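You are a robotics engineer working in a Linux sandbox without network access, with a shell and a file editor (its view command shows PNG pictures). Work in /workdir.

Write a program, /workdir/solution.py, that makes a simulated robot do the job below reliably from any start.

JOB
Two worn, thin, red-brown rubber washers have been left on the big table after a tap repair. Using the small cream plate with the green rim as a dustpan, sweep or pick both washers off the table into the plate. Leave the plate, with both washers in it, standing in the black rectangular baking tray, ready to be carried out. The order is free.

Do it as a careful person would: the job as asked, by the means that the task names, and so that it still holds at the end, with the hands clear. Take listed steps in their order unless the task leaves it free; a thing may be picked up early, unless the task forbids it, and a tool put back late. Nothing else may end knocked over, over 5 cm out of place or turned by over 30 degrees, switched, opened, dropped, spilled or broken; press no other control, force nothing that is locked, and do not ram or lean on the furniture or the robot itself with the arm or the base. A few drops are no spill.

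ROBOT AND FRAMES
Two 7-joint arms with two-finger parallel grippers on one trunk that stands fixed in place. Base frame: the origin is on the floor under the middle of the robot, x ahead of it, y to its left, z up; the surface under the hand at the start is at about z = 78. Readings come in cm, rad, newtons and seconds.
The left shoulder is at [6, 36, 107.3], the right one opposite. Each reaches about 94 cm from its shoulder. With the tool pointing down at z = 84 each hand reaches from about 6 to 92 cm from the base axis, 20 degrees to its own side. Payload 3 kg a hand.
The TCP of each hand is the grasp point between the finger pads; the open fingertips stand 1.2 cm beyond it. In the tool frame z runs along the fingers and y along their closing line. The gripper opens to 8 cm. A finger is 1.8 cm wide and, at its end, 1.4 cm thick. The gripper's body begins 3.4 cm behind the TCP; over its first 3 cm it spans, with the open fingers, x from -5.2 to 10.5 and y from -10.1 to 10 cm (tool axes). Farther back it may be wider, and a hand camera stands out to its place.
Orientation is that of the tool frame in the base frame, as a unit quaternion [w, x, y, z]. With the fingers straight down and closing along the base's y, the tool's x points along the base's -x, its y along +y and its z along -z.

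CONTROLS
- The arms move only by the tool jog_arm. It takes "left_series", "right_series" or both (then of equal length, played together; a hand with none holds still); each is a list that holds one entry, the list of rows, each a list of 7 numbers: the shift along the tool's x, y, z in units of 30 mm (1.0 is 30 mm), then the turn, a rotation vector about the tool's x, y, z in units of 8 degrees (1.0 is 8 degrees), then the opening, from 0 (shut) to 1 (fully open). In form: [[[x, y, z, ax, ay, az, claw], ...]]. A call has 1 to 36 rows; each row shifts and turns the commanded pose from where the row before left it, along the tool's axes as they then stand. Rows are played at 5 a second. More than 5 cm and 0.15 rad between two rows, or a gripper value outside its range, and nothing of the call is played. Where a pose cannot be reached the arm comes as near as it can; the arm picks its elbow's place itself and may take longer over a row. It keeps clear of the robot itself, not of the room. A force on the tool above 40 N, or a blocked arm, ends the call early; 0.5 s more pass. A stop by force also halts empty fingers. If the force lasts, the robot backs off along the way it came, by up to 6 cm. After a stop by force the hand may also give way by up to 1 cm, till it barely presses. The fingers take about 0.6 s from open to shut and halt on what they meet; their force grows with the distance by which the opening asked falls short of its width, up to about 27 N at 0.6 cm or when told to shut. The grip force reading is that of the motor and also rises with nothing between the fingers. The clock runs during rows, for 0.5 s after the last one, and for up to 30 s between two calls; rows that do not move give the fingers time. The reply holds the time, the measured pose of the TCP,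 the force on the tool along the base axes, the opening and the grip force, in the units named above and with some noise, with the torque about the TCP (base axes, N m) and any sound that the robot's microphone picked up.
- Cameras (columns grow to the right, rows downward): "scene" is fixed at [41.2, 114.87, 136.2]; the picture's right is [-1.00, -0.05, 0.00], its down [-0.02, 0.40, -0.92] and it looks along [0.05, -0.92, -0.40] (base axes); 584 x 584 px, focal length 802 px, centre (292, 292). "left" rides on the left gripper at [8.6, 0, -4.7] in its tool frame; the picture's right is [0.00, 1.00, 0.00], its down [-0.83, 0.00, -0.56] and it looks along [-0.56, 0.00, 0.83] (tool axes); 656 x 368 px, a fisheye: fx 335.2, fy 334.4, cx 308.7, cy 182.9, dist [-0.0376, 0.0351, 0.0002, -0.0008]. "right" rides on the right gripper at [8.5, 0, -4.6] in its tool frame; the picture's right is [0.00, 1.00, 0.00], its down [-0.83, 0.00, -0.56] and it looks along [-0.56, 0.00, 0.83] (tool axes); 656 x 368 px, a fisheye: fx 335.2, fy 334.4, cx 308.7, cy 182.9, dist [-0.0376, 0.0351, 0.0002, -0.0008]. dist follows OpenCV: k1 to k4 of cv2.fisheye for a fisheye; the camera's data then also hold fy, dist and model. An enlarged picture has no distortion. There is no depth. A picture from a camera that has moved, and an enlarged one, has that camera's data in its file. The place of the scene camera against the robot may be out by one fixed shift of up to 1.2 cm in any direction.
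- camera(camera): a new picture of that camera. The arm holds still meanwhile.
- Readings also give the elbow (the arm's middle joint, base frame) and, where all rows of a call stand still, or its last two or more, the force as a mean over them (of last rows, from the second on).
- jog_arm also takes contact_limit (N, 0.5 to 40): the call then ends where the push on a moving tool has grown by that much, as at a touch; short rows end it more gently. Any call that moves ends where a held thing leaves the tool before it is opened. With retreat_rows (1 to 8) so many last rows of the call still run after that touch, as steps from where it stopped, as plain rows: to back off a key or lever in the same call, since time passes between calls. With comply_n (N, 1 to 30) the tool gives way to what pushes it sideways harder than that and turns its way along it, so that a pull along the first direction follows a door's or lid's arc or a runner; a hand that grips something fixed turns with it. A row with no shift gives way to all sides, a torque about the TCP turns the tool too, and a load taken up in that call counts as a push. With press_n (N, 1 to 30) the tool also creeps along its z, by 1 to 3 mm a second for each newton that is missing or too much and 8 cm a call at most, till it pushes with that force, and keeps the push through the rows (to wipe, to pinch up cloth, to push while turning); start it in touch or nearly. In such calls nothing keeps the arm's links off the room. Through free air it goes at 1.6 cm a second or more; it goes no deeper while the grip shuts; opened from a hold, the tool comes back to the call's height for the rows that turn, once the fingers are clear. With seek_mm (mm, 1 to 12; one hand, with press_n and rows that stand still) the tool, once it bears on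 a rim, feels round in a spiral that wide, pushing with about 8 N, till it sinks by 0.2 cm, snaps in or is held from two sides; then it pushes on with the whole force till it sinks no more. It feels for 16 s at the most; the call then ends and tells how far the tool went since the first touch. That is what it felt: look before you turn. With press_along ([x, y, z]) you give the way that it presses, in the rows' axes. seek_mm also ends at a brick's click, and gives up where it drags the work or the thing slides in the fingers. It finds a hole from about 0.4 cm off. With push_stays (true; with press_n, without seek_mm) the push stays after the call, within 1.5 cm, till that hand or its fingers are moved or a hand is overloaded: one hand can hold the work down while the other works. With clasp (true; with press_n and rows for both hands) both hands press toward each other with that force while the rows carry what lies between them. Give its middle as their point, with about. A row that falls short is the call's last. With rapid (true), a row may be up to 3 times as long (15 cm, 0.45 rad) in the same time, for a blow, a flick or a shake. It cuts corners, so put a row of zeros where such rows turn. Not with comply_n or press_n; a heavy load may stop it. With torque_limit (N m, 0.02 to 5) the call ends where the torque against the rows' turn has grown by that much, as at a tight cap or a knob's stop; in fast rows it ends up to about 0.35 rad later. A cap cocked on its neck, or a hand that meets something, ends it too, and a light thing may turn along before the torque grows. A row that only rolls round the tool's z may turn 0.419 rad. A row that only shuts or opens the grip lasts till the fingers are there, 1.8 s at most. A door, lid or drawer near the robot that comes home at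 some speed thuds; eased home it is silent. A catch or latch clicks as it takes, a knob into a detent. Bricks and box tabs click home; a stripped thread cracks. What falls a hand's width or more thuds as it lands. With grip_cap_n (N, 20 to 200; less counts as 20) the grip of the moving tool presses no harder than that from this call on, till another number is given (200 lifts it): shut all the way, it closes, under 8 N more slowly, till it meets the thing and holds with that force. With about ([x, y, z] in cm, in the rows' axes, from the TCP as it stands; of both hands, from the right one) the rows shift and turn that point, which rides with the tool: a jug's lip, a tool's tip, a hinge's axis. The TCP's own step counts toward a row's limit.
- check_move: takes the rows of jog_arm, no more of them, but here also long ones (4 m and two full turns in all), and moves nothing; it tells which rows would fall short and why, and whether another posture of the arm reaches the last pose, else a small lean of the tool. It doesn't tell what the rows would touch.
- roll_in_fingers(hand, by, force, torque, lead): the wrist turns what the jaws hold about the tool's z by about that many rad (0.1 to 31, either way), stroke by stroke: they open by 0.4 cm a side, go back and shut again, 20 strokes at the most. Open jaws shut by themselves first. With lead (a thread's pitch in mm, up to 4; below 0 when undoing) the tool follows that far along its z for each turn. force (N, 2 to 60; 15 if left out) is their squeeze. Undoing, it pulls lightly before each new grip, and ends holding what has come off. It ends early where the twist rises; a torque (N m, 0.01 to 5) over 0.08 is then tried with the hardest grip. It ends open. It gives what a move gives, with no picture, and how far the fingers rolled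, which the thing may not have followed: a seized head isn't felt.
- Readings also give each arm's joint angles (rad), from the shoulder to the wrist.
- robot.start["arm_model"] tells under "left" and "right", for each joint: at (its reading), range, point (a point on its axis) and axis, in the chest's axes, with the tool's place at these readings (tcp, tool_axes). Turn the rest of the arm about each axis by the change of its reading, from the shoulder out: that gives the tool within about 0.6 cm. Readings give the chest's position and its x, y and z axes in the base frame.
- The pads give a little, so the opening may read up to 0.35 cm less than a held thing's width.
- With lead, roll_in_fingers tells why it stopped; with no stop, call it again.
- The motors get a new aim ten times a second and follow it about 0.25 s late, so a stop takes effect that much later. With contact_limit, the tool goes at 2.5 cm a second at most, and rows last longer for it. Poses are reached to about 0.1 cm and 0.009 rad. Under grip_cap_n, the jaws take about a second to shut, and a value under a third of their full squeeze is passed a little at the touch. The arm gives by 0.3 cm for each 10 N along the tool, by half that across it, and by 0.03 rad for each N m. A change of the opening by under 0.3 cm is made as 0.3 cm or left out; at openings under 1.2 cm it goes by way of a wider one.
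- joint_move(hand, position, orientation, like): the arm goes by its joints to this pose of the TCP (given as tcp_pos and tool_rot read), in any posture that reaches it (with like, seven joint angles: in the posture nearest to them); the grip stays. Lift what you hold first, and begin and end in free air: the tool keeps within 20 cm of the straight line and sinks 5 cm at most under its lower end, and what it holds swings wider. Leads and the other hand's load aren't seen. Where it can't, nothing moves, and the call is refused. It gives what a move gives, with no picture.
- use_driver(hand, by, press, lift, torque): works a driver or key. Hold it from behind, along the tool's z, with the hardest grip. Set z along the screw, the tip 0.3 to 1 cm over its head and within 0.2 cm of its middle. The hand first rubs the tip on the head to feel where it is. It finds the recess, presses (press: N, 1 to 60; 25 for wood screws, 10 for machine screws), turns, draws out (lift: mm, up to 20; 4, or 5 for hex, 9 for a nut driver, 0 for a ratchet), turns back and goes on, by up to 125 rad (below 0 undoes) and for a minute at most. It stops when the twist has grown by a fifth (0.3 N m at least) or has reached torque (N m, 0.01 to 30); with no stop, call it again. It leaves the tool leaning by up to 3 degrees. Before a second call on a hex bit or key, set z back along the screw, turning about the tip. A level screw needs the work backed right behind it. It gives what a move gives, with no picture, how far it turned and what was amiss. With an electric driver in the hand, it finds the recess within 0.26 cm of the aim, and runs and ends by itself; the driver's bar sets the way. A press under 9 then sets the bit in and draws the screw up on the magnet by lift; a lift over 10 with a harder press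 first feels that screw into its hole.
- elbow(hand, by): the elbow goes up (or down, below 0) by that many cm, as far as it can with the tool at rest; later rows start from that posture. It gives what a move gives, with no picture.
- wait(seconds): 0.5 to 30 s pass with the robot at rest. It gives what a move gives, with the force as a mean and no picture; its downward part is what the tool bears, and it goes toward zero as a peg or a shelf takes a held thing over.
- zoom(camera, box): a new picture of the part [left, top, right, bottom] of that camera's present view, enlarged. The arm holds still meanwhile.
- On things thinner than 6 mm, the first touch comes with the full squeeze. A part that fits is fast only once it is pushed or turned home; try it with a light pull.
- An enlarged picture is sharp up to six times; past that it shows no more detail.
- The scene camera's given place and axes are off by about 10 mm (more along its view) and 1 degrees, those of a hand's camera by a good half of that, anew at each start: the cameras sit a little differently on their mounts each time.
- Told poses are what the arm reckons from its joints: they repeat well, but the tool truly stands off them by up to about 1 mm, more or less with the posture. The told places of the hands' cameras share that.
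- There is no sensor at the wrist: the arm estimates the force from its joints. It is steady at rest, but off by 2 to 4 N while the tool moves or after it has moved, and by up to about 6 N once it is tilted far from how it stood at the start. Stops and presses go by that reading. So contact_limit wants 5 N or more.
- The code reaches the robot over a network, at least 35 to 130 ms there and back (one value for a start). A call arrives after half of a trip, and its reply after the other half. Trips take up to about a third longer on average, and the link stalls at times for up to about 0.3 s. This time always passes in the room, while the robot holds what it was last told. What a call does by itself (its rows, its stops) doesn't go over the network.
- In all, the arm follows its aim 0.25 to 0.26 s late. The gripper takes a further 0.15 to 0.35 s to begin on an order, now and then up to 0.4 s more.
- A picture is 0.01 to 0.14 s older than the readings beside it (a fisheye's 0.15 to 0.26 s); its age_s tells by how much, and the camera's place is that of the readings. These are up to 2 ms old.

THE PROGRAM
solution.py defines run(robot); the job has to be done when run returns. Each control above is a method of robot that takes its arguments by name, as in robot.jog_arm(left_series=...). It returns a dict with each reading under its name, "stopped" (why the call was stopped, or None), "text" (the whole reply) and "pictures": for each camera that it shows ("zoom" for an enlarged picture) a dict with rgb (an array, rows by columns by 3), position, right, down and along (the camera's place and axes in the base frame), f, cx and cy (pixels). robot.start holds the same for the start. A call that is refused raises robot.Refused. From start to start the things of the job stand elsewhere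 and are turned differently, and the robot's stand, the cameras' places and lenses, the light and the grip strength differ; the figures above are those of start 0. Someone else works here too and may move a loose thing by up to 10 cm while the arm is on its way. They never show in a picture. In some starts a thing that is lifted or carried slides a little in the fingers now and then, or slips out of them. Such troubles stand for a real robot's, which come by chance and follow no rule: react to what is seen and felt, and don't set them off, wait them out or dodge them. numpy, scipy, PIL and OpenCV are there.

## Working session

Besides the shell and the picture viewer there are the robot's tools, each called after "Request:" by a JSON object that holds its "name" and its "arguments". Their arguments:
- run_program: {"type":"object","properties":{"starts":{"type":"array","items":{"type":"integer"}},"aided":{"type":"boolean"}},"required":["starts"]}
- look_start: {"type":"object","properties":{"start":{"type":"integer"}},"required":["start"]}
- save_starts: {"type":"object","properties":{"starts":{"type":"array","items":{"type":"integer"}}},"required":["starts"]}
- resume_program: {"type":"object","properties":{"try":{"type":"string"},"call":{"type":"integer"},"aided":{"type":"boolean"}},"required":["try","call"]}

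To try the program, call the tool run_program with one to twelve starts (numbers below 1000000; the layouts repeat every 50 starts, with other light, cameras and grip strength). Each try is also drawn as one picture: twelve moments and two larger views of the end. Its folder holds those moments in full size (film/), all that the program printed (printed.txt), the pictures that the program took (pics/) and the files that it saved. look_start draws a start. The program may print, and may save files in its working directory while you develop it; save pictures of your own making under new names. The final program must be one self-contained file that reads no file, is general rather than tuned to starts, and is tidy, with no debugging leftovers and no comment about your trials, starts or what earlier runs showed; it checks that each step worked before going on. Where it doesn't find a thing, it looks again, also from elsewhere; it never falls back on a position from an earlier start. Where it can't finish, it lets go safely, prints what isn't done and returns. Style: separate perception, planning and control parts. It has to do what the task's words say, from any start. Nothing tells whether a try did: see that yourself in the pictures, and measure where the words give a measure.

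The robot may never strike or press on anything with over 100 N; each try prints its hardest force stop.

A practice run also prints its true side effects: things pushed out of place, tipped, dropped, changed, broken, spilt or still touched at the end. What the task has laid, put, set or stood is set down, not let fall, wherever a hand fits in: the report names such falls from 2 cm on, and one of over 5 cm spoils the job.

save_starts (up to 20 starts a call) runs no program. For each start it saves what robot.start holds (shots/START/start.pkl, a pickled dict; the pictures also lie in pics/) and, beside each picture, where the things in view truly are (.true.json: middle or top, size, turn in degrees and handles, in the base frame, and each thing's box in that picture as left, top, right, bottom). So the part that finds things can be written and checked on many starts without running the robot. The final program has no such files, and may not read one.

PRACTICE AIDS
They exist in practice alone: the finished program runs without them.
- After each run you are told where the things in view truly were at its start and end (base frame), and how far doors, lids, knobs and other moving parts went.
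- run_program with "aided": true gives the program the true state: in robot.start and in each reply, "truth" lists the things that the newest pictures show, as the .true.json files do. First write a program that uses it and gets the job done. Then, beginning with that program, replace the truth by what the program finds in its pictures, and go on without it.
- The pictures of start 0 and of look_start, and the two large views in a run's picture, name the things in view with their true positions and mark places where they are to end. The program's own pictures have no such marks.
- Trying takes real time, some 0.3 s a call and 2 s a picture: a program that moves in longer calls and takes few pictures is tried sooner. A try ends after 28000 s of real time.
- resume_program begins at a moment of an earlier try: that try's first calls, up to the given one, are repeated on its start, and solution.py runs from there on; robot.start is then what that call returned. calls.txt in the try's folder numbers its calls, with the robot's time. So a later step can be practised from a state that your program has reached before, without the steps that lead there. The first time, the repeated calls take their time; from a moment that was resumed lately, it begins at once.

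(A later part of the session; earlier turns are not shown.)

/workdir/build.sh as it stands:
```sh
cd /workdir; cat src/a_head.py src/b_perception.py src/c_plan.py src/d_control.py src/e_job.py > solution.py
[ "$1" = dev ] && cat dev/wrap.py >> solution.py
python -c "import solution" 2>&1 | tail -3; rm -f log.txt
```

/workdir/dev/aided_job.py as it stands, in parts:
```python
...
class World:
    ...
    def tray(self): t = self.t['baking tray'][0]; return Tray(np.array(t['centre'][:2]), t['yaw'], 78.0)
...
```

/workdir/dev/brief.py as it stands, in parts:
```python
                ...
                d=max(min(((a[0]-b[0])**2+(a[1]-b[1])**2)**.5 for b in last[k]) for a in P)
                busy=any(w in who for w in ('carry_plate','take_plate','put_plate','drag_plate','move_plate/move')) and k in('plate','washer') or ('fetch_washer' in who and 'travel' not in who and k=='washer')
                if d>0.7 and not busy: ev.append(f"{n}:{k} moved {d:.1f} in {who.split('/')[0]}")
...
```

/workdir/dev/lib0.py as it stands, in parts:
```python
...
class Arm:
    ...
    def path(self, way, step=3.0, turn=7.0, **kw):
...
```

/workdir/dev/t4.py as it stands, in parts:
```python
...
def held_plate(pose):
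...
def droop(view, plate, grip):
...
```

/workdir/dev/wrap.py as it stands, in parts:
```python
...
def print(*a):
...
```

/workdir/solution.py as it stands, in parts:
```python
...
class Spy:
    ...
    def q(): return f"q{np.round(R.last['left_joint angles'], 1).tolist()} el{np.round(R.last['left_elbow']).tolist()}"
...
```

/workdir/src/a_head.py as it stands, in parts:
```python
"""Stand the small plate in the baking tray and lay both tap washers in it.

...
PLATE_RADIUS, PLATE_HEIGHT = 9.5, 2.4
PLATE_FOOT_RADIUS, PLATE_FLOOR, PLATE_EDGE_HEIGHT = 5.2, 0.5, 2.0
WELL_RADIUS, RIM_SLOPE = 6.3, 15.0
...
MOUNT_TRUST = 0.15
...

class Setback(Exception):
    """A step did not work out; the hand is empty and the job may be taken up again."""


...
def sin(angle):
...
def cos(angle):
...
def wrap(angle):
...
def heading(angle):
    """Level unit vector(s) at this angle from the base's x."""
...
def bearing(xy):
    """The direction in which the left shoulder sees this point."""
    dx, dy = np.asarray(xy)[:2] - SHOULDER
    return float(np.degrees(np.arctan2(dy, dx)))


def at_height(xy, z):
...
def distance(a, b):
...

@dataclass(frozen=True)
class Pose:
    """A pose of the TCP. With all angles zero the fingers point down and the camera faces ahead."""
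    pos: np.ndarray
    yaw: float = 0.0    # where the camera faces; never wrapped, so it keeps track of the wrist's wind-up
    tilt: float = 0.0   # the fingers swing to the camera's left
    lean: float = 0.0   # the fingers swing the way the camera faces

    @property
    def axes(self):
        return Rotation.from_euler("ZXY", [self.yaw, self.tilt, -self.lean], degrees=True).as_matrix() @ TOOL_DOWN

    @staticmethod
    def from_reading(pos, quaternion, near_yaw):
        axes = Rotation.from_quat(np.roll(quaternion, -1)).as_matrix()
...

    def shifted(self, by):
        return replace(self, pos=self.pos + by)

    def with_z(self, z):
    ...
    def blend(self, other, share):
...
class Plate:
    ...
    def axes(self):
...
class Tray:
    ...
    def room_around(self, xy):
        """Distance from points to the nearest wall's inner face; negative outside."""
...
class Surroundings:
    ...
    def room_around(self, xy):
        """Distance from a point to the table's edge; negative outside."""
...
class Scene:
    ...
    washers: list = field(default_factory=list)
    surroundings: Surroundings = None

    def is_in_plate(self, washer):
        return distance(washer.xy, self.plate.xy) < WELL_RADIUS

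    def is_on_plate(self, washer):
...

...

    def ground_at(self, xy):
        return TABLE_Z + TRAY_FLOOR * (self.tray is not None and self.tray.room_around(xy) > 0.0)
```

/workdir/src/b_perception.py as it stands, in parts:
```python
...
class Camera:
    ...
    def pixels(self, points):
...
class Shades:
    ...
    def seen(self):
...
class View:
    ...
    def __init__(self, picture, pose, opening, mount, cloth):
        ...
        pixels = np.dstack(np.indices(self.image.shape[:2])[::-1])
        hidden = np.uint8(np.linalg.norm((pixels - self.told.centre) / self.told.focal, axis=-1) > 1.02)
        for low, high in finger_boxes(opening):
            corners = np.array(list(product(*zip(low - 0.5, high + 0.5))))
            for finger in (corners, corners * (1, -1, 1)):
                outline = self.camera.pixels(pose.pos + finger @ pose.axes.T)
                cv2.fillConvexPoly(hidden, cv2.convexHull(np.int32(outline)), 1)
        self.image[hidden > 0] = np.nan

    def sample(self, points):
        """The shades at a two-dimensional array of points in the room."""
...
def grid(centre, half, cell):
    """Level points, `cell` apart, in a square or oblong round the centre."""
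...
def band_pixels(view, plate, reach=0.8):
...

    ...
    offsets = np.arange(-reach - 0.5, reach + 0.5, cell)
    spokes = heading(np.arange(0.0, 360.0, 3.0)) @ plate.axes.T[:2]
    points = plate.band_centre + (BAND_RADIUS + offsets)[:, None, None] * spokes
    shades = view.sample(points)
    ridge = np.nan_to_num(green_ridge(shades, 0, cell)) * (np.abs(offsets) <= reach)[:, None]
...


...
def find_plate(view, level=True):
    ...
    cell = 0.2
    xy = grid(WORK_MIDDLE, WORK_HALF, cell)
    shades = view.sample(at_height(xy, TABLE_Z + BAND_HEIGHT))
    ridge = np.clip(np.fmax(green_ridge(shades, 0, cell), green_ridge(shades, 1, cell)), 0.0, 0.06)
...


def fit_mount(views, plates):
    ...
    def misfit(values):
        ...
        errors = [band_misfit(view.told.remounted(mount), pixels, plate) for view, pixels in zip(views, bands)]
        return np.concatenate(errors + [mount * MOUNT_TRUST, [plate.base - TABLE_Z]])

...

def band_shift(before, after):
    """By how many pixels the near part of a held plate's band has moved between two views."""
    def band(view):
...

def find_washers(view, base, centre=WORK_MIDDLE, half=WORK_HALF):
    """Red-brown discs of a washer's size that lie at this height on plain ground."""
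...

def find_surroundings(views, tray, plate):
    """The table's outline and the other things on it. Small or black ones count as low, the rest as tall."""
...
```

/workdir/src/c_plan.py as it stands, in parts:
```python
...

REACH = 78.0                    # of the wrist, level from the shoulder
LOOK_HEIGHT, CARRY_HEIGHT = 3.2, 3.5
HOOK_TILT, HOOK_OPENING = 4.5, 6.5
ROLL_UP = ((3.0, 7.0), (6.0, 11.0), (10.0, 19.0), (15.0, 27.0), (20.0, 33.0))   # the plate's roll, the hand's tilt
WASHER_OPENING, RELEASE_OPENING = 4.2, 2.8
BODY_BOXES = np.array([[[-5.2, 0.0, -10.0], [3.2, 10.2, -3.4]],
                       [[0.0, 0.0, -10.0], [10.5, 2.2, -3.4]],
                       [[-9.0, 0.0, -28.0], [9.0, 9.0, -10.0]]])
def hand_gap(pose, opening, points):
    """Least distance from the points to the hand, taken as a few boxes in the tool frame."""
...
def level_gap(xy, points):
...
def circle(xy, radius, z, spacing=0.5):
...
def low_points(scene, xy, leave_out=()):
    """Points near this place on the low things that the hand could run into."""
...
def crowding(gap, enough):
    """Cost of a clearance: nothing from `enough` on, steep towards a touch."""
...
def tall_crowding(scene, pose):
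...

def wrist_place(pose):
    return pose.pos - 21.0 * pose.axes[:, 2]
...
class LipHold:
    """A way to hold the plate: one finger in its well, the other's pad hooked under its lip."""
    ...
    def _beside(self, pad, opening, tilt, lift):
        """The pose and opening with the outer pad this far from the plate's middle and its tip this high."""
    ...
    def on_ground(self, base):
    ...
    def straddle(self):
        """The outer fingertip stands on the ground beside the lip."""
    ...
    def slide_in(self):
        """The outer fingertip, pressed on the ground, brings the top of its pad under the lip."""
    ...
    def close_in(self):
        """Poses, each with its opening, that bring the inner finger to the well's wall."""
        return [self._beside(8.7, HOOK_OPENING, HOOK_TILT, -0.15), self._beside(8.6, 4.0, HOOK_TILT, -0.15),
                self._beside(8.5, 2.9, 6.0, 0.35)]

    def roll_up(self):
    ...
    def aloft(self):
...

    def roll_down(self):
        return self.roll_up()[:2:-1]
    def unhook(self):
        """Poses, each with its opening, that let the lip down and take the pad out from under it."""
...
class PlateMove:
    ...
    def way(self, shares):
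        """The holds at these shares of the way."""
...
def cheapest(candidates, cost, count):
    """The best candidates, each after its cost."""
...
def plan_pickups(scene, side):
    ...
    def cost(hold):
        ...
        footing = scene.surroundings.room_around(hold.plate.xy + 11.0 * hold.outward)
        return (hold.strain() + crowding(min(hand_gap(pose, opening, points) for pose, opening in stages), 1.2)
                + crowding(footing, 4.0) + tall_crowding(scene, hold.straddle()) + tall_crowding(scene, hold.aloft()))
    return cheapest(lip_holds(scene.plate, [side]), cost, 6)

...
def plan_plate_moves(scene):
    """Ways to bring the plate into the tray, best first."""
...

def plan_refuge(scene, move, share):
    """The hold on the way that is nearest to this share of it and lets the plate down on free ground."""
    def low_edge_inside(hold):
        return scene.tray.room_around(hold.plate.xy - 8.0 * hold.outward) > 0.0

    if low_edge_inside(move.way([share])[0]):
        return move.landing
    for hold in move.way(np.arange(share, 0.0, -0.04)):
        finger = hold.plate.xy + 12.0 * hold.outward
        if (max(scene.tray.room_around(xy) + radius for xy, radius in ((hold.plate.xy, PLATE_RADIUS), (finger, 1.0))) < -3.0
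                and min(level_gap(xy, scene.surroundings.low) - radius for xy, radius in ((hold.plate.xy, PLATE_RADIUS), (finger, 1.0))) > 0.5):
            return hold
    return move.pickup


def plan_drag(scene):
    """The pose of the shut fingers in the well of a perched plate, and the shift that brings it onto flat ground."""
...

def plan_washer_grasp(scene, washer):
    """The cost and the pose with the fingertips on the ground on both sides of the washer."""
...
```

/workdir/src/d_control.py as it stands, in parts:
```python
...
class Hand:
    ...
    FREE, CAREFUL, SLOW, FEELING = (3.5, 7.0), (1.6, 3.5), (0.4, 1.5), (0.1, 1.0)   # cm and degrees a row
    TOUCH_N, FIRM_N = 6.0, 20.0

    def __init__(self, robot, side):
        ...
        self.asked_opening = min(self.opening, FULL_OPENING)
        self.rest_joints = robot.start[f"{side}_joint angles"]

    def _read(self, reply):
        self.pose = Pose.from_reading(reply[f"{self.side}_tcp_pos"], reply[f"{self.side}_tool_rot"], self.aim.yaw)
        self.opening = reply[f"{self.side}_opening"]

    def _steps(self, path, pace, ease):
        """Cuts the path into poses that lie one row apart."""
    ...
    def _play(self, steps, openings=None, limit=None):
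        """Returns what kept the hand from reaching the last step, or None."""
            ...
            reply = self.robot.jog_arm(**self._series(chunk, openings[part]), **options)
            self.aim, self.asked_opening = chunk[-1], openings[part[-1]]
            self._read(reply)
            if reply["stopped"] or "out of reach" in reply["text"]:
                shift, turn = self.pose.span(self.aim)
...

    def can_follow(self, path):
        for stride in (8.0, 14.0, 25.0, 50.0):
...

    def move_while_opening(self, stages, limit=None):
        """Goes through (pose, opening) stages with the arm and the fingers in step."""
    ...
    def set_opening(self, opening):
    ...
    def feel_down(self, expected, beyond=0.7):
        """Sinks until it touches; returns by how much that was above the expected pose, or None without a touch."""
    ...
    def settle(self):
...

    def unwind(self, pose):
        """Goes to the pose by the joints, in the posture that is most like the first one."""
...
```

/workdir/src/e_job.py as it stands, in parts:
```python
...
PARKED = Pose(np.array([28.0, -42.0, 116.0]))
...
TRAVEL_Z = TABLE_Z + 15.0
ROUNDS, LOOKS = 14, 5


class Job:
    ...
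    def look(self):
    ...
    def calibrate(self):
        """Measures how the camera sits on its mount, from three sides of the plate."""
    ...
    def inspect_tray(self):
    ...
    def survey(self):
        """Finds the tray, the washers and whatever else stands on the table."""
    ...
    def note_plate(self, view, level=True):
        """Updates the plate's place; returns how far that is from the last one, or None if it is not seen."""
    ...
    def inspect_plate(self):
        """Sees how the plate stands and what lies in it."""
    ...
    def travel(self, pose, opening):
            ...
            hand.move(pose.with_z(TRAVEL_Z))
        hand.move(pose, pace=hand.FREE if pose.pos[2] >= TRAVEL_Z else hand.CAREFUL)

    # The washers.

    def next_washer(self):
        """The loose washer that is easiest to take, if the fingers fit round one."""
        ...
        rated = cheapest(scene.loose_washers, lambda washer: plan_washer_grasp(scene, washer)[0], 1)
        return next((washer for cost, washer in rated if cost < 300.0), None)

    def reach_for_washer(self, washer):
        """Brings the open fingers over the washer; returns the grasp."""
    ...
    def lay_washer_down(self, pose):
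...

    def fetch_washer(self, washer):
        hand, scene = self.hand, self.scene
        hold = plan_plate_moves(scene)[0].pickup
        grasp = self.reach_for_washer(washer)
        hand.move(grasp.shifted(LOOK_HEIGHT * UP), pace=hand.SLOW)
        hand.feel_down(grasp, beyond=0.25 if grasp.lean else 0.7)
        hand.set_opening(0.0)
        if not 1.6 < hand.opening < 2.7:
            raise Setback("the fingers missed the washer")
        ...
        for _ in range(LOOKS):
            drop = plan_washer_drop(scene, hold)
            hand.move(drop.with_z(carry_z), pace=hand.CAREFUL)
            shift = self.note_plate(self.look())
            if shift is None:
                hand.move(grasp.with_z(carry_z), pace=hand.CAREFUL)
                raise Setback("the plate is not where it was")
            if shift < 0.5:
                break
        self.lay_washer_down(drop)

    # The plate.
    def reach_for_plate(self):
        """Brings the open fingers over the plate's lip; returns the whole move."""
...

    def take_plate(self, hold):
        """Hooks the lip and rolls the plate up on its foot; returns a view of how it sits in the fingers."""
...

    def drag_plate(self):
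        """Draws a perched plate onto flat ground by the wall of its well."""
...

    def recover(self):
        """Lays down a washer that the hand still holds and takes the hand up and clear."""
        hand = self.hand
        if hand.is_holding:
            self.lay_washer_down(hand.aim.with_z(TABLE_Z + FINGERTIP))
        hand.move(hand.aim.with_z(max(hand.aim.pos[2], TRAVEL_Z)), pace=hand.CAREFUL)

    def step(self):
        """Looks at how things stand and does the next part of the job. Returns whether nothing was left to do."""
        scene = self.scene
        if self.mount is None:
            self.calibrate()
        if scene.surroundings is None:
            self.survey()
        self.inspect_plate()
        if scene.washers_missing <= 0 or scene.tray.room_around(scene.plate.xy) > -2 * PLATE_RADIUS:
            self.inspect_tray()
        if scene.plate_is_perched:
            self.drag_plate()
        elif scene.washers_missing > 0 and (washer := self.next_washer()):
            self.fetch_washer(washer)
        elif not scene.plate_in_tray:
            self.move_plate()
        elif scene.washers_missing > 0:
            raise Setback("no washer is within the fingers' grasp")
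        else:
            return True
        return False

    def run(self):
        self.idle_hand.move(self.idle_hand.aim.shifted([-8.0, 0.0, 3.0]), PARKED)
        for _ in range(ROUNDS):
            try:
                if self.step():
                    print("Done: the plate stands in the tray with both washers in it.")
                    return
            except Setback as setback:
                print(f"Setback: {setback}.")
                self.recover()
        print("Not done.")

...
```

```bash
cd /workdir && cp -r src src_015 && python - <<'E'
import re
def edit(path, *pairs):
    s=open(path).read()
    for a,b in pairs:
        assert s.count(a)==1,(path,a,s.count(a))
        s=s.replace(a,b)
    open(path,'w').write(s)
def between(path,a,b,new):
    s=open(path).read(); i=s.index(a); j=s.index(b,i) if b else len(s)
    open(path,'w').write(s[:i]+new+s[j:])

between('src/a_head.py','"""Stand the small','class Setback','''"""Pick both tap washers into the small plate and stand the plate in the baking tray.

The left hand does the work and looks with its own camera. It lays the washers in the
plate one by one. As it is too wide to pinch the plate level, it then hooks the plate's
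lip, rolls the plate up a little on its foot, carries it low and rolls it down in the
tray. Before each part it looks how things stand, so a part that goes amiss is redone.

Lengths are in cm and angles in degrees, in the base frame.
"""
from contextlib import suppress
from dataclasses import dataclass, field, replace
from itertools import product

import cv2
import numpy as np
from scipy.ndimage import gaussian_filter1d
from scipy.optimize import least_squares
from scipy.spatial.transform import Rotation

# The things. Heights count from a thing's underside.
TABLE_Z = 78.0
PLATE_RADIUS, PLATE_HEIGHT = 9.5, 2.4
PLATE_FOOT_RADIUS, PLATE_FLOOR = 5.2, 0.5
WELL_RADIUS, RIM_SLOPE = 6.3, 15.0
LIP_HEIGHT = 2.0                        # of the lip's underside
BAND_RADIUS, BAND_HEIGHT = 9.3, 2.2     # the green band on the lip
PLATE_PROFILE = ((0.0, PLATE_FLOOR), (4.7, PLATE_FLOOR), (5.5, 1.0), (6.5, 1.6), (8.0, 2.0), (PLATE_RADIUS, PLATE_HEIGHT))
TRAY_HALF = np.array([17.0, 13.0])
TRAY_HEIGHT, TRAY_FLOOR, TRAY_WALL = 2.5, 0.4, 0.5
TRAY_FLARE = 0.2                        # how far the walls lean out for each cm of height
WASHER_RADIUS, WASHER_HEIGHT, WASHER_COUNT = 1.2, 0.3, 2
LOW_HEIGHT, TALL_HEIGHT = 2.7, 55.0     # allowed for other things on the table

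# The robot.
SHOULDER = np.array([6.0, 36.0, 107.3])
ARM_LENGTH = 71.9                       # from the shoulder to the wrist, stretched
WRIST_BEHIND, WRIST_BESIDE = 20.7, 8.8  # the wrist against the TCP and the tool's axis
FINGERTIP, FINGER_WIDTH, FINGER_THICKNESS, FULL_OPENING = 1.25, 1.8, 1.4, 8.0
TOOL_DOWN = np.diag([-1.0, 1.0, -1.0])
WORK_MIDDLE, WORK_HALF = np.array([55.0, 20.0]), np.array([50.0, 75.0])
UP = np.array([0.0, 0.0, 1.0])


''')
edit('src/a_head.py',
 ('"""A step did not work out; the hand is empty and the job may be taken up again."""','"""A step did not work out; the job may be taken up again after a new look."""'),
 ('np.asarray(xy)[:2] - SHOULDER\n','np.asarray(xy)[:2] - SHOULDER[:2]\n'),
 ('''    @property
    def is_level(self):''','''    def band(self, angles, radius=BAND_RADIUS):
        """Points of the band in these directions from its middle."""
        return self.band_centre + radius * heading(angles) @ self.axes.T[:2]

    @property
    def is_level(self):'''),
 ('''    surroundings: Surroundings = None
''','''    surroundings: Surroundings = None
    missed_hooks: list = field(default_factory=list)    # directions from which the plate's lip was missed
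'''))

edit('src/b_perception.py',
 ('mount * MOUNT_TRUST','0.15 * mount'),
 ('''        hidden = np.uint8(np.linalg.norm((pixels - self.told.centre) / self.told.focal, axis=-1) > 1.02)
''','''        self.image[np.linalg.norm((pixels - self.told.centre) / self.told.focal, axis=-1) > 1.02] = np.nan
'''),
 ('''                outline = self.camera.pixels(pose.pos + finger @ pose.axes.T)
                cv2.fillConvexPoly(hidden, cv2.convexHull(np.int32(outline)), 1)
        self.image[hidden > 0] = np.nan
''','''                self.leave_out(pose.pos + finger @ pose.axes.T)

    def leave_out(self, points):
        """Blanks the part of the picture that the body between these points covers."""
        hidden = np.zeros(self.image.shape[:2], np.uint8)
        cv2.fillConvexPoly(hidden, cv2.convexHull(np.int32(self.camera.pixels(points))), 1)
        self.image[hidden > 0] = np.nan
'''),
 ('''    spokes = heading(np.arange(0.0, 360.0, 3.0)) @ plate.axes.T[:2]
    points = plate.band_centre + (BAND_RADIUS + offsets)[:, None, None] * spokes
''','''    points = plate.band(np.arange(0.0, 360.0, 3.0), BAND_RADIUS + offsets[:, None, None])
'''),
 ('''    xy = grid(WORK_MIDDLE, WORK_HALF, cell)
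    shades = view.sample(at_height(xy, TABLE_Z + TRAY_HEIGHT / 2))''','''    xy = grid(WORK_MIDDLE, WORK_HALF + TRAY_HALF[0], cell)
    shades = view.sample(at_height(xy, TABLE_Z + TRAY_HEIGHT / 2))'''),
 ('''def find_surroundings(''','''def tray_mismatch(view, tray, held_plate):
    """The area near the camera, past the held plate, on which the view contradicts this place of the tray."""
    outline = held_plate.band(np.arange(0.0, 360.0, 5.0), PLATE_RADIUS + 0.8)
    view.leave_out(np.vstack([outline + 0.6 * held_plate.axes[:, 2], outline - 0.8 * held_plate.axes[:, 2]]))
    cell, foot = 0.5, view.camera.pos[:2]
    xy = grid(foot, 45.0, cell)
    shades = view.sample(at_height(xy, TABLE_Z))
    at_wall_height = xy + (foot - xy) * TRAY_HEIGHT / (view.camera.pos[2] - TABLE_Z)
    room = np.maximum(tray.room_around(xy), tray.room_around(at_wall_height))
    bare = (room > 0.8) & shades.neutral & (shades.light > -0.35)
    covered = (room < -2.0) & (room > -9.0) & shades.black & (shades.light < -1.0) & (np.linalg.norm(xy - foot, axis=-1) < 32.0)
    return np.sum(bare | covered) * cell ** 2


def find_surroundings('''))
between('src/b_perception.py','def band_shift','def find_washers','''def droop(view, held_plate, grip):
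    """By how many degrees the held plate's far edge hangs lower than it should; infinite if that edge is not seen."""
    downhill = np.degrees(np.arctan2(held_plate.slope[1], held_plate.slope[0]))
    far_edge = held_plate.band(downhill + np.arange(-40.0, 41.0, 2.0))
    angles = np.arange(-8.0, 20.0, 0.1)
    turns = Rotation.from_rotvec(np.outer(angles, at_height(heading(downhill + 90.0), 0.0)), degrees=True).as_matrix()
    shades = view.sample(grip + (far_edge - grip) @ turns.transpose(0, 2, 1))
    # The band is greener and darker than the plate's face just inside it.
    bandlike = gaussian_filter1d(shades.green - 0.2 * shades.light, 2.0, axis=0)
    contrast = np.median(np.nan_to_num(bandlike[:-10] - bandlike[10:]), axis=1)
    return angles[contrast.argmax()] if contrast.max() > 0.07 else np.inf


''')

edit('src/c_plan.py',
 ('''REACH = 78.0                    # of the wrist, level from the shoulder
''',''),
 ('''WASHER_OPENING, RELEASE_OPENING = 4.2, 2.8
''','''WASHER_OPENING, RELEASE_OPENING = 4.2, 2.8
TOO_COSTLY = 300.0      # a plan of this cost touches something or is out of reach
'''),
 ('PLATE_EDGE_HEIGHT','LIP_HEIGHT'),
 ('''        return [self._beside(8.7, HOOK_OPENING, HOOK_TILT, -0.15), self._beside(8.6, 4.0, HOOK_TILT, -0.15),
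                self._beside(8.5, 2.9, 6.0, 0.35)]
''','''        return [self._beside(8.7, HOOK_OPENING, HOOK_TILT, 0.25), self._beside(8.2, 5.4, HOOK_TILT, 0.25),
                self._beside(8.2, 4.1, HOOK_TILT, 0.25), self._beside(8.2, 2.9, 6.0, 0.35)]
'''),
 ('''"""Poses, each with its opening, that bring the inner finger to the well's wall."""''','''"""Poses, each with its opening, that ease the lip up and bring the inner finger to the well's wall."""'''),
 ('''    def roll_down(self):''','''    def plate_aloft(self):
        roll = ROLL_UP[-1][0]
        xy = self.plate.xy - PLATE_FOOT_RADIUS * (1.0 - cos(roll)) * self.outward
        return Plate(xy, TABLE_Z + CARRY_HEIGHT + PLATE_FOOT_RADIUS * sin(roll), tuple(-np.radians(roll) * self.outward))

    def taken_along(self, pose, scene):
        """The hold that lets the plate straight down from this pose of the hand."""
        turned = replace(self, yaw=pose.yaw)
        xy = self.plate.xy + (pose.pos - turned.aloft().pos)[:2]
        return replace(turned, plate=Plate(xy, scene.ground_at(xy)))

    def roll_down(self):'''),
 ('''        return (hold.strain() + crowding(min(hand_gap(pose, opening, points) for pose, opening in stages), 1.2)
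                + crowding(footing, 4.0) + tall_crowding(scene, hold.straddle()) + tall_crowding(scene, hold.aloft()))
''','''        missed = sum(40.0 * max(0.0, 1.0 - distance(hold.outward, outward) / 0.5) for outward in scene.missed_hooks)
        return (hold.strain() + crowding(min(hand_gap(pose, opening, points) for pose, opening in stages), 1.2) + missed
                + crowding(footing, 4.0) + tall_crowding(scene, hold.straddle()) + tall_crowding(scene, hold.aloft()))
'''))
between('src/c_plan.py','def wrist_place','@dataclass(frozen=True)\nclass LipHold','''def stretch(pose):
    """Least distance from the shoulder to the wrist with the hand in this pose."""
    x, y, z = (SHOULDER - pose.pos) @ pose.axes
    return np.hypot(np.hypot(x, y) - WRIST_BESIDE, z + WRIST_BEHIND)


def strain(pose):
    """Cost of a wound-up or straightened wrist and of a cramped or stretched arm."""
    reach, ahead = stretch(pose), bearing(pose.pos)
    outward = np.degrees(np.arcsin(pose.axes[:2, 2] @ heading(ahead)))
    straightened = max(0.0, outward - np.interp(distance(pose.pos, SHOULDER), (55.0, 70.0, 78.0), (11.0, 22.0, 33.0)))
    return (((pose.yaw - ahead + 30.0) / 35.0) ** 2 + (straightened / 3.0) ** 2 + (max(0.0, 34.0 - reach) / 4.0) ** 2
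            + max(0.0, reach - ARM_LENGTH + 6.0) ** 2 + 3.0 * crowding(ARM_LENGTH - reach, 1.5))


def view_pose(xy, height, turn=0.0):
    """A pose whose camera has this point of the table in the middle of its picture; it leans where the arm is too short."""
    yaw = bearing(xy) + turn
    for lean in (0.0, 8.0, 16.0, 24.0):
        behind = (height + 4.7) * np.tan(np.radians(29.0 + lean)) - 8.6
        pose = Pose(at_height(xy - behind * heading(yaw), TABLE_Z + height), yaw, lean=lean)
        if stretch(pose) < ARM_LENGTH - 3.0:
            break
    return pose


''')
between('src/c_plan.py','def plan_refuge','def plan_drag','''def plan_refuge(scene, move, share):
    """The share of the way, near this one, at which a drooping plate can be let down on free ground."""
    def is_free(hold):
        discs = ((hold.plate.xy, PLATE_RADIUS), (hold.plate.xy + 12.0 * hold.outward, 1.0))
        return all(scene.tray.room_around(xy) < -radius - 3.0 and level_gap(xy, scene.surroundings.low) > radius + 0.5 for xy, radius in discs)

    here = move.way([share])[0]
    if scene.tray.room_around(here.plate.xy - 8.0 * here.outward) > 0.0:
        return 1.0
    shares = np.arange(share, 0.0, -0.04)
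    return next((share for share, hold in zip(shares, move.way(shares)) if is_free(hold)), 0.0)


''')
between('src/c_plan.py','def plan_washer_grasp',None,'''def tips_at(spot, yaw, lean):
    """The pose with the fingertips flat on this point of a ground that slopes as the fingers lean."""
    pose = Pose(spot, yaw, lean=lean)
    return pose.shifted(-FINGERTIP * pose.axes[:, 2])


def reaching_poses(spot, leans):
    """Poses with the fingertips on level ground at this point. Leaning ones reach farther and stand on an edge."""
    ahead = bearing(spot)
    poses = [tips_at(spot, ahead + turn, 0.0) for turn in range(-130, 71, 10)]
    for lean, turn in product(leans, range(-45, 46, 15)):
        onto_edge = at_height(0.3 * FINGER_WIDTH * heading(ahead + turn), FINGER_WIDTH / 2 * sin(lean))
        poses.append(tips_at(spot + onto_edge, ahead + turn, lean))
    return poses


def plan_washer_grasp(scene, washer):
    """The cost and the pose with the fingertips on the ground on both sides of the washer."""
    spot, ahead = at_height(washer.xy, washer.base), bearing(washer.xy)
    if scene.is_on_plate(washer):
        dx, dy = washer.xy - scene.plate.xy
        yaws = ahead + wrap(np.degrees(np.arctan2(dy, dx)) + np.array([0.0, 180.0]) - ahead + 30.0) - 30.0
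        poses = [tips_at(spot, yaws[0], RIM_SLOPE), tips_at(spot, yaws[1], -RIM_SLOPE)]
        points = low_points(scene, washer.xy, leave_out=(washer, scene.plate))
    else:
        poses = reaching_poses(spot, leans=(12.0, 20.0))
        points = low_points(scene, washer.xy, leave_out=(washer,))

    def cost(pose):
        return strain(pose) + abs(pose.lean) + crowding(hand_gap(pose, WASHER_OPENING, points), 1.5) + tall_crowding(scene, pose)
    return cheapest(poses, cost, 1)[0]


def plan_washer_drop(scene, hold):
    """The cost and the pose that lays a held washer on a free part of the plate's floor, clear of this hold's finger."""
    plate = scene.plate
    points = low_points(scene, plate.xy)
    wanted = plate.xy - 1.0 * hold.outward + np.outer((1.7, -1.7), heading(hold.yaw))
    spots = [*wanted, *circle(plate.xy, 2.4, 0.0, spacing=1.5)[:, :2], plate.xy]

    def cost(candidate):
        xy, pose = candidate
        gap = min(hand_gap(pose, RELEASE_OPENING, points), level_gap(xy, points) - WASHER_RADIUS)
        return strain(pose) + pose.lean + crowding(gap, 0.8) + 6.0 * level_gap(xy, wanted) ** 2
    candidates = [(xy, pose) for xy in spots for pose in reaching_poses(at_height(xy, plate.base + PLATE_FLOOR), leans=(10.0,))]
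    least, (_, pose) = cheapest(candidates, cost, 1)[0]
    return least, pose
''')

edit('src/d_control.py',
 ('''    TOUCH_N, FIRM_N = 6.0, 20.0
''','''    TOUCH_N, BUMP_N, FIRM_N = 6.0, 12.0, 20.0
'''),
 ('''        self.rest_joints = robot.start[f"{side}_joint angles"]
''',''),
 ('''        self.opening = reply[f"{self.side}_opening"]
''','''        self.opening = reply[f"{self.side}_opening"]
        self.wrist_bend = reply[f"{self.side}_joint angles"][5]
'''),
 ('''            self.aim, self.asked_opening = chunk[-1], openings[part[-1]]
            self._read(reply)
''','''            self.aim = chunk[-1]
            self._read(reply)
            is_cut_short = reply["stopped"] and openings[part[-1]] != self.asked_opening
            self.asked_opening = min(self.opening, FULL_OPENING) if is_cut_short else openings[part[-1]]
'''),
 ('''    def move_while_opening(''','''    def feel_way(self, *path):
        """Follows the path carefully; returns whether it got through without a bump."""
        return self._play(self._steps(path, self.CAREFUL, ease=False), limit=self.BUMP_N) is None

    def move_while_opening('''))
between('src/d_control.py','    def unwind',None,'''    def bend_wrist(self):
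        """Lowers the elbow if the wrist is nearly straight, for there the arm presses hard and feels badly."""
        if self.wrist_bend < 0.35:
            self._read(self.robot.elbow(hand=self.side, by=-6.0))
''')

edit('src/e_job.py',
 ('''ROUNDS, LOOKS = 14, 5
''','''ROUNDS, LOOKS = 16, 5
CARRY_LEG = 4.0                         # how far the plate is carried between two looks
MOST_DROOP, MOST_MISMATCH = 3.5, 12.0   # the plate still clears the tray's wall; the tray has not moved
'''),
 ('''        hand.move(pose, pace=hand.FREE if pose.pos[2] >= TRAVEL_Z else hand.CAREFUL)
''','''        hand.move(pose, pace=hand.FREE if pose.pos[2] >= TRAVEL_Z else hand.CAREFUL)
        hand.bend_wrist()
'''),
 ('if cost < 300.0','if cost < TOO_COSTLY'),
 ('''    def fetch_washer(self, washer):
        hand, scene = self.hand, self.scene
        hold = plan_plate_moves(scene)[0].pickup
        grasp = self.reach_for_washer(washer)
        hand.move(grasp.shifted(LOOK_HEIGHT * UP), pace=hand.SLOW)
        hand.feel_down(grasp, beyond=0.25 if grasp.lean else 0.7)
        hand.set_opening(0.0)
''','''    def fetch_washer(self, washer, hold):
        """Picks the washer into the plate, to a place that leaves room for this hold."""
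        hand, scene = self.hand, self.scene
        grasp = self.reach_for_washer(washer)
        hand.move(grasp.shifted(LOOK_HEIGHT * UP), pace=hand.SLOW)
        rise = hand.feel_down(grasp, beyond=0.25 if scene.is_on_plate(washer) else 0.7)
        if rise is not None and rise > 0.6:
            raise Setback("the fingers meet something beside the washer")
        hand.set_opening(0.0)
'''),
 ('''            drop = plan_washer_drop(scene, hold)
            hand.move(drop.with_z(carry_z), pace=hand.CAREFUL)
            shift = self.note_plate(self.look())
            if shift is None:
                hand.move(grasp.with_z(carry_z), pace=hand.CAREFUL)
                raise Setback("the plate is not where it was")
            if shift < 0.5:
                break
        self.lay_washer_down(drop)
''','''            cost, drop = plan_washer_drop(scene, hold)
            if cost > TOO_COSTLY:
                break
            hand.move(drop.with_z(carry_z), pace=hand.CAREFUL)
            hand.bend_wrist()
            shift = self.note_plate(self.look())
            if shift is None:
                break
            if shift < 0.5:
                return self.lay_washer_down(drop)
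        hand.move(grasp.with_z(carry_z), pace=hand.CAREFUL)
        raise Setback("the plate is not where it was")
'''))
between('src/e_job.py','    def take_plate','    def drag_plate','''    def hook_plate(self, hold):
        """Brings one finger's pad under the plate's lip and shuts the fingers."""
        hand = self.hand
        hand.move(hold.straddle().shifted(LOOK_HEIGHT * UP), pace=hand.SLOW)
        rise = hand.feel_down(hold.straddle())
        if rise is None or abs(rise) > 0.3:
            self.scene.missed_hooks.append(hold.outward)
            raise Setback("the finger finds no flat ground beside the plate")
        hold = hold.on_ground(hold.plate.base + rise)
        try:
            hand.move(*hold.slide_in(), pace=hand.SLOW)
            hand.move_while_opening(hold.close_in())
            hand.set_opening(0.0)
            if not 1.8 < hand.opening < 2.9:
                raise Setback("the finger did not get under the plate's lip")
        except Setback:
            self.scene.missed_hooks.append(hold.outward)
            hand.move_while_opening(hold.unhook()[-2:])
            raise

    def carry_plate(self, move):
        """Carries the plate leg by leg over the tray; to a refuge instead, if it slides or the tray has moved."""
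        hand, scene = self.hand, self.scene
        shares = np.linspace(0.0, 1.0, int(distance(move.pickup.plate.xy, move.landing.plate.xy) / CARRY_LEG) + 2)
        for share, hold in zip(shares, move.way(shares)):
            is_through = hand.feel_way(hold.aloft())
            view = self.look()
            if not hand.is_holding:
                raise Setback("the plate slipped out of the fingers")
            if not is_through:
                trouble, refuge = "the plate is held up on its way", plan_refuge(scene, move, share - shares[1])
            elif droop(view, hold.plate_aloft(), hand.pose.pos) > MOST_DROOP:
                trouble, refuge = "the plate has slid in the fingers", plan_refuge(scene, move, share)
            elif tray_mismatch(view, scene.tray, hold.plate_aloft()) > MOST_MISMATCH:
                trouble, refuge = "the tray has moved", 0.0
            else:
                continue
            hand.feel_way(*(hold.aloft() for hold in move.way(np.linspace(share, refuge, 6)[1:])))
            raise Setback(trouble)

    def put_plate_down(self, hold):
        """Rolls the plate down and unhooks it; higher up, if the hand meets something on the way."""
        hand = self.hand
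        for lift in (0.0, 1.2, TRAY_HEIGHT):
            if hand.has_lost_hold:
                break
            raised = hold.on_ground(hold.plate.base + lift)
            with suppress(Setback):
                if hand.is_holding:
                    hand.move(*raised.roll_down(), pace=hand.SLOW, limit=hand.FIRM_N)
                *stages, last = raised.unhook()
                hand.move_while_opening([stage for stage in stages if stage[1] > hand.asked_opening] + [last], hand.FIRM_N)
                break
        hand.set_opening(HOOK_OPENING)
        hand.settle()
        hand.move(hand.aim.shifted(4.0 * UP), pace=hand.SLOW)

    def move_plate(self):
        hand, scene = self.hand, self.scene
        move = self.reach_for_plate()
        self.hook_plate(move.pickup)
        scene.washers = [washer for washer in scene.washers if not scene.is_on_plate(washer)]
        try:
            hand.move(*move.pickup.roll_up(), pace=hand.SLOW)
            if hand.opening > 1.2:
                scene.missed_hooks.append(move.pickup.outward)
                raise Setback("the plate does not sit deep in the fingers")
            self.carry_plate(move)
        finally:
            hold = move.pickup.taken_along(hand.pose, scene)
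            scene.plate = hold.plate
            self.put_plate_down(hold)

''')
between('src/e_job.py','    def recover',None,'''    def recover(self):
        """Lays down a washer that the hand still holds and takes the hand up and clear."""
        hand = self.hand
        with suppress(Setback, self.robot.Refused):
            if hand.is_holding:
                self.lay_washer_down(hand.aim.with_z(TABLE_Z + FINGERTIP))
            hand.move(hand.aim.with_z(max(hand.aim.pos[2], TRAVEL_Z)), pace=hand.CAREFUL)

    def take_stock(self):
        if self.mount is None:
            self.idle_hand.move(PARKED.with_z(self.idle_hand.aim.pos[2]).blend(self.idle_hand.aim, 0.5), PARKED)
            self.calibrate()
        if self.scene.surroundings is None:
            self.survey()
        else:
            self.inspect_tray()
        self.inspect_plate()

    def do_next_part(self):
        scene = self.scene
        if scene.plate_is_perched:
            return self.drag_plate()
        if scene.washers_missing > 0:
            hold = plan_plate_moves(scene)[0].pickup
            if plan_washer_drop(scene, hold)[0] < TOO_COSTLY and (washer := self.next_washer()):
                return self.fetch_washer(washer, hold)
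        if scene.plate_in_tray:
            raise Setback("no washer is within the fingers' grasp")
        return self.move_plate()

    def run(self):
        for rounds_left in range(ROUNDS, -1, -1):
            try:
                self.take_stock()
                if not self.scene.shortfalls():
                    print("Done: the plate stands in the tray with both washers in it.")
                    return
                if rounds_left:
                    self.do_next_part()
            except (Setback, self.robot.Refused) as setback:
                print(f"Setback: {setback}.")
                self.recover()
        print(f"Not done: {'; '.join(self.scene.shortfalls() or ['the last look at the plate and the tray failed'])}.")


def run(robot):
    Job(robot).run()
''')
edit('src/e_job.py',
 ("self.idle_hand.move(PARKED.with_z(self.idle_hand.aim.pos[2]).blend(self.idle_hand.aim, 0.5), PARKED)\n            ",""),
 ('''    def run(self):
''','''    def run(self):
        with suppress(Setback, self.robot.Refused):
            self.idle_hand.move(self.idle_hand.aim.shifted([-8.0, 0.0, 3.0]), PARKED)
'''))
edit('src/d_control.py',
 ('''    def can_follow(''','''    @property
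    def has_lost_hold(self):
        return self.asked_opening == 0.0 and not self.is_holding

    def can_follow('''))
edit('src/a_head.py',
 ('''    def ground_at(self, xy):''','''    def shortfalls(self):
        """What is not done yet, in words."""
        if self.plate is None or self.tray is None:
            return ["the plate and the tray are not both found, so no washer is picked up"]
        wanting = {f"{self.washers_missing} of the {WASHER_COUNT} washers not in the plate": self.washers_missing > 0,
                   "the plate does not stand in the tray": self.plate_is_perched or not self.plate_in_tray}
        return [words for words, is_so in wanting.items() if is_so]

    def ground_at(self, xy):'''))
E
sh build.sh dev; grep -n "band_shift\|REACH\|MOUNT_TRUST\|wrist_place" solution.py; python - <<'E'
import sys; sys.path.insert(0,'/workdir')
import solution as S, numpy as np
h=S.LipHold(S.Plate(np.array([50.,0.]),78.),-30.,1)
p=h.aloft(); q=h.plate_aloft()
print(p, q.xy, q.base, 'nominal used in tests:', p.pos[:2]-5.7*h.outward, p.pos[2]-3.45)
E
```

```text
Pose(pos=array([47.29306844, -4.68854299, 86.69335246]), yaw=-30.0, tilt=33.0, lean=0.0) [50.15679919  0.27158416] 83.27850474529347 nominal used in tests: [50.14306844  0.24780181] 83.24335246005899
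```

```bash
cd /workdir && sed -i "s/'take_plate'/'hook_plate','feel_way'/" dev/brief.py
```

```text
(no output)
```

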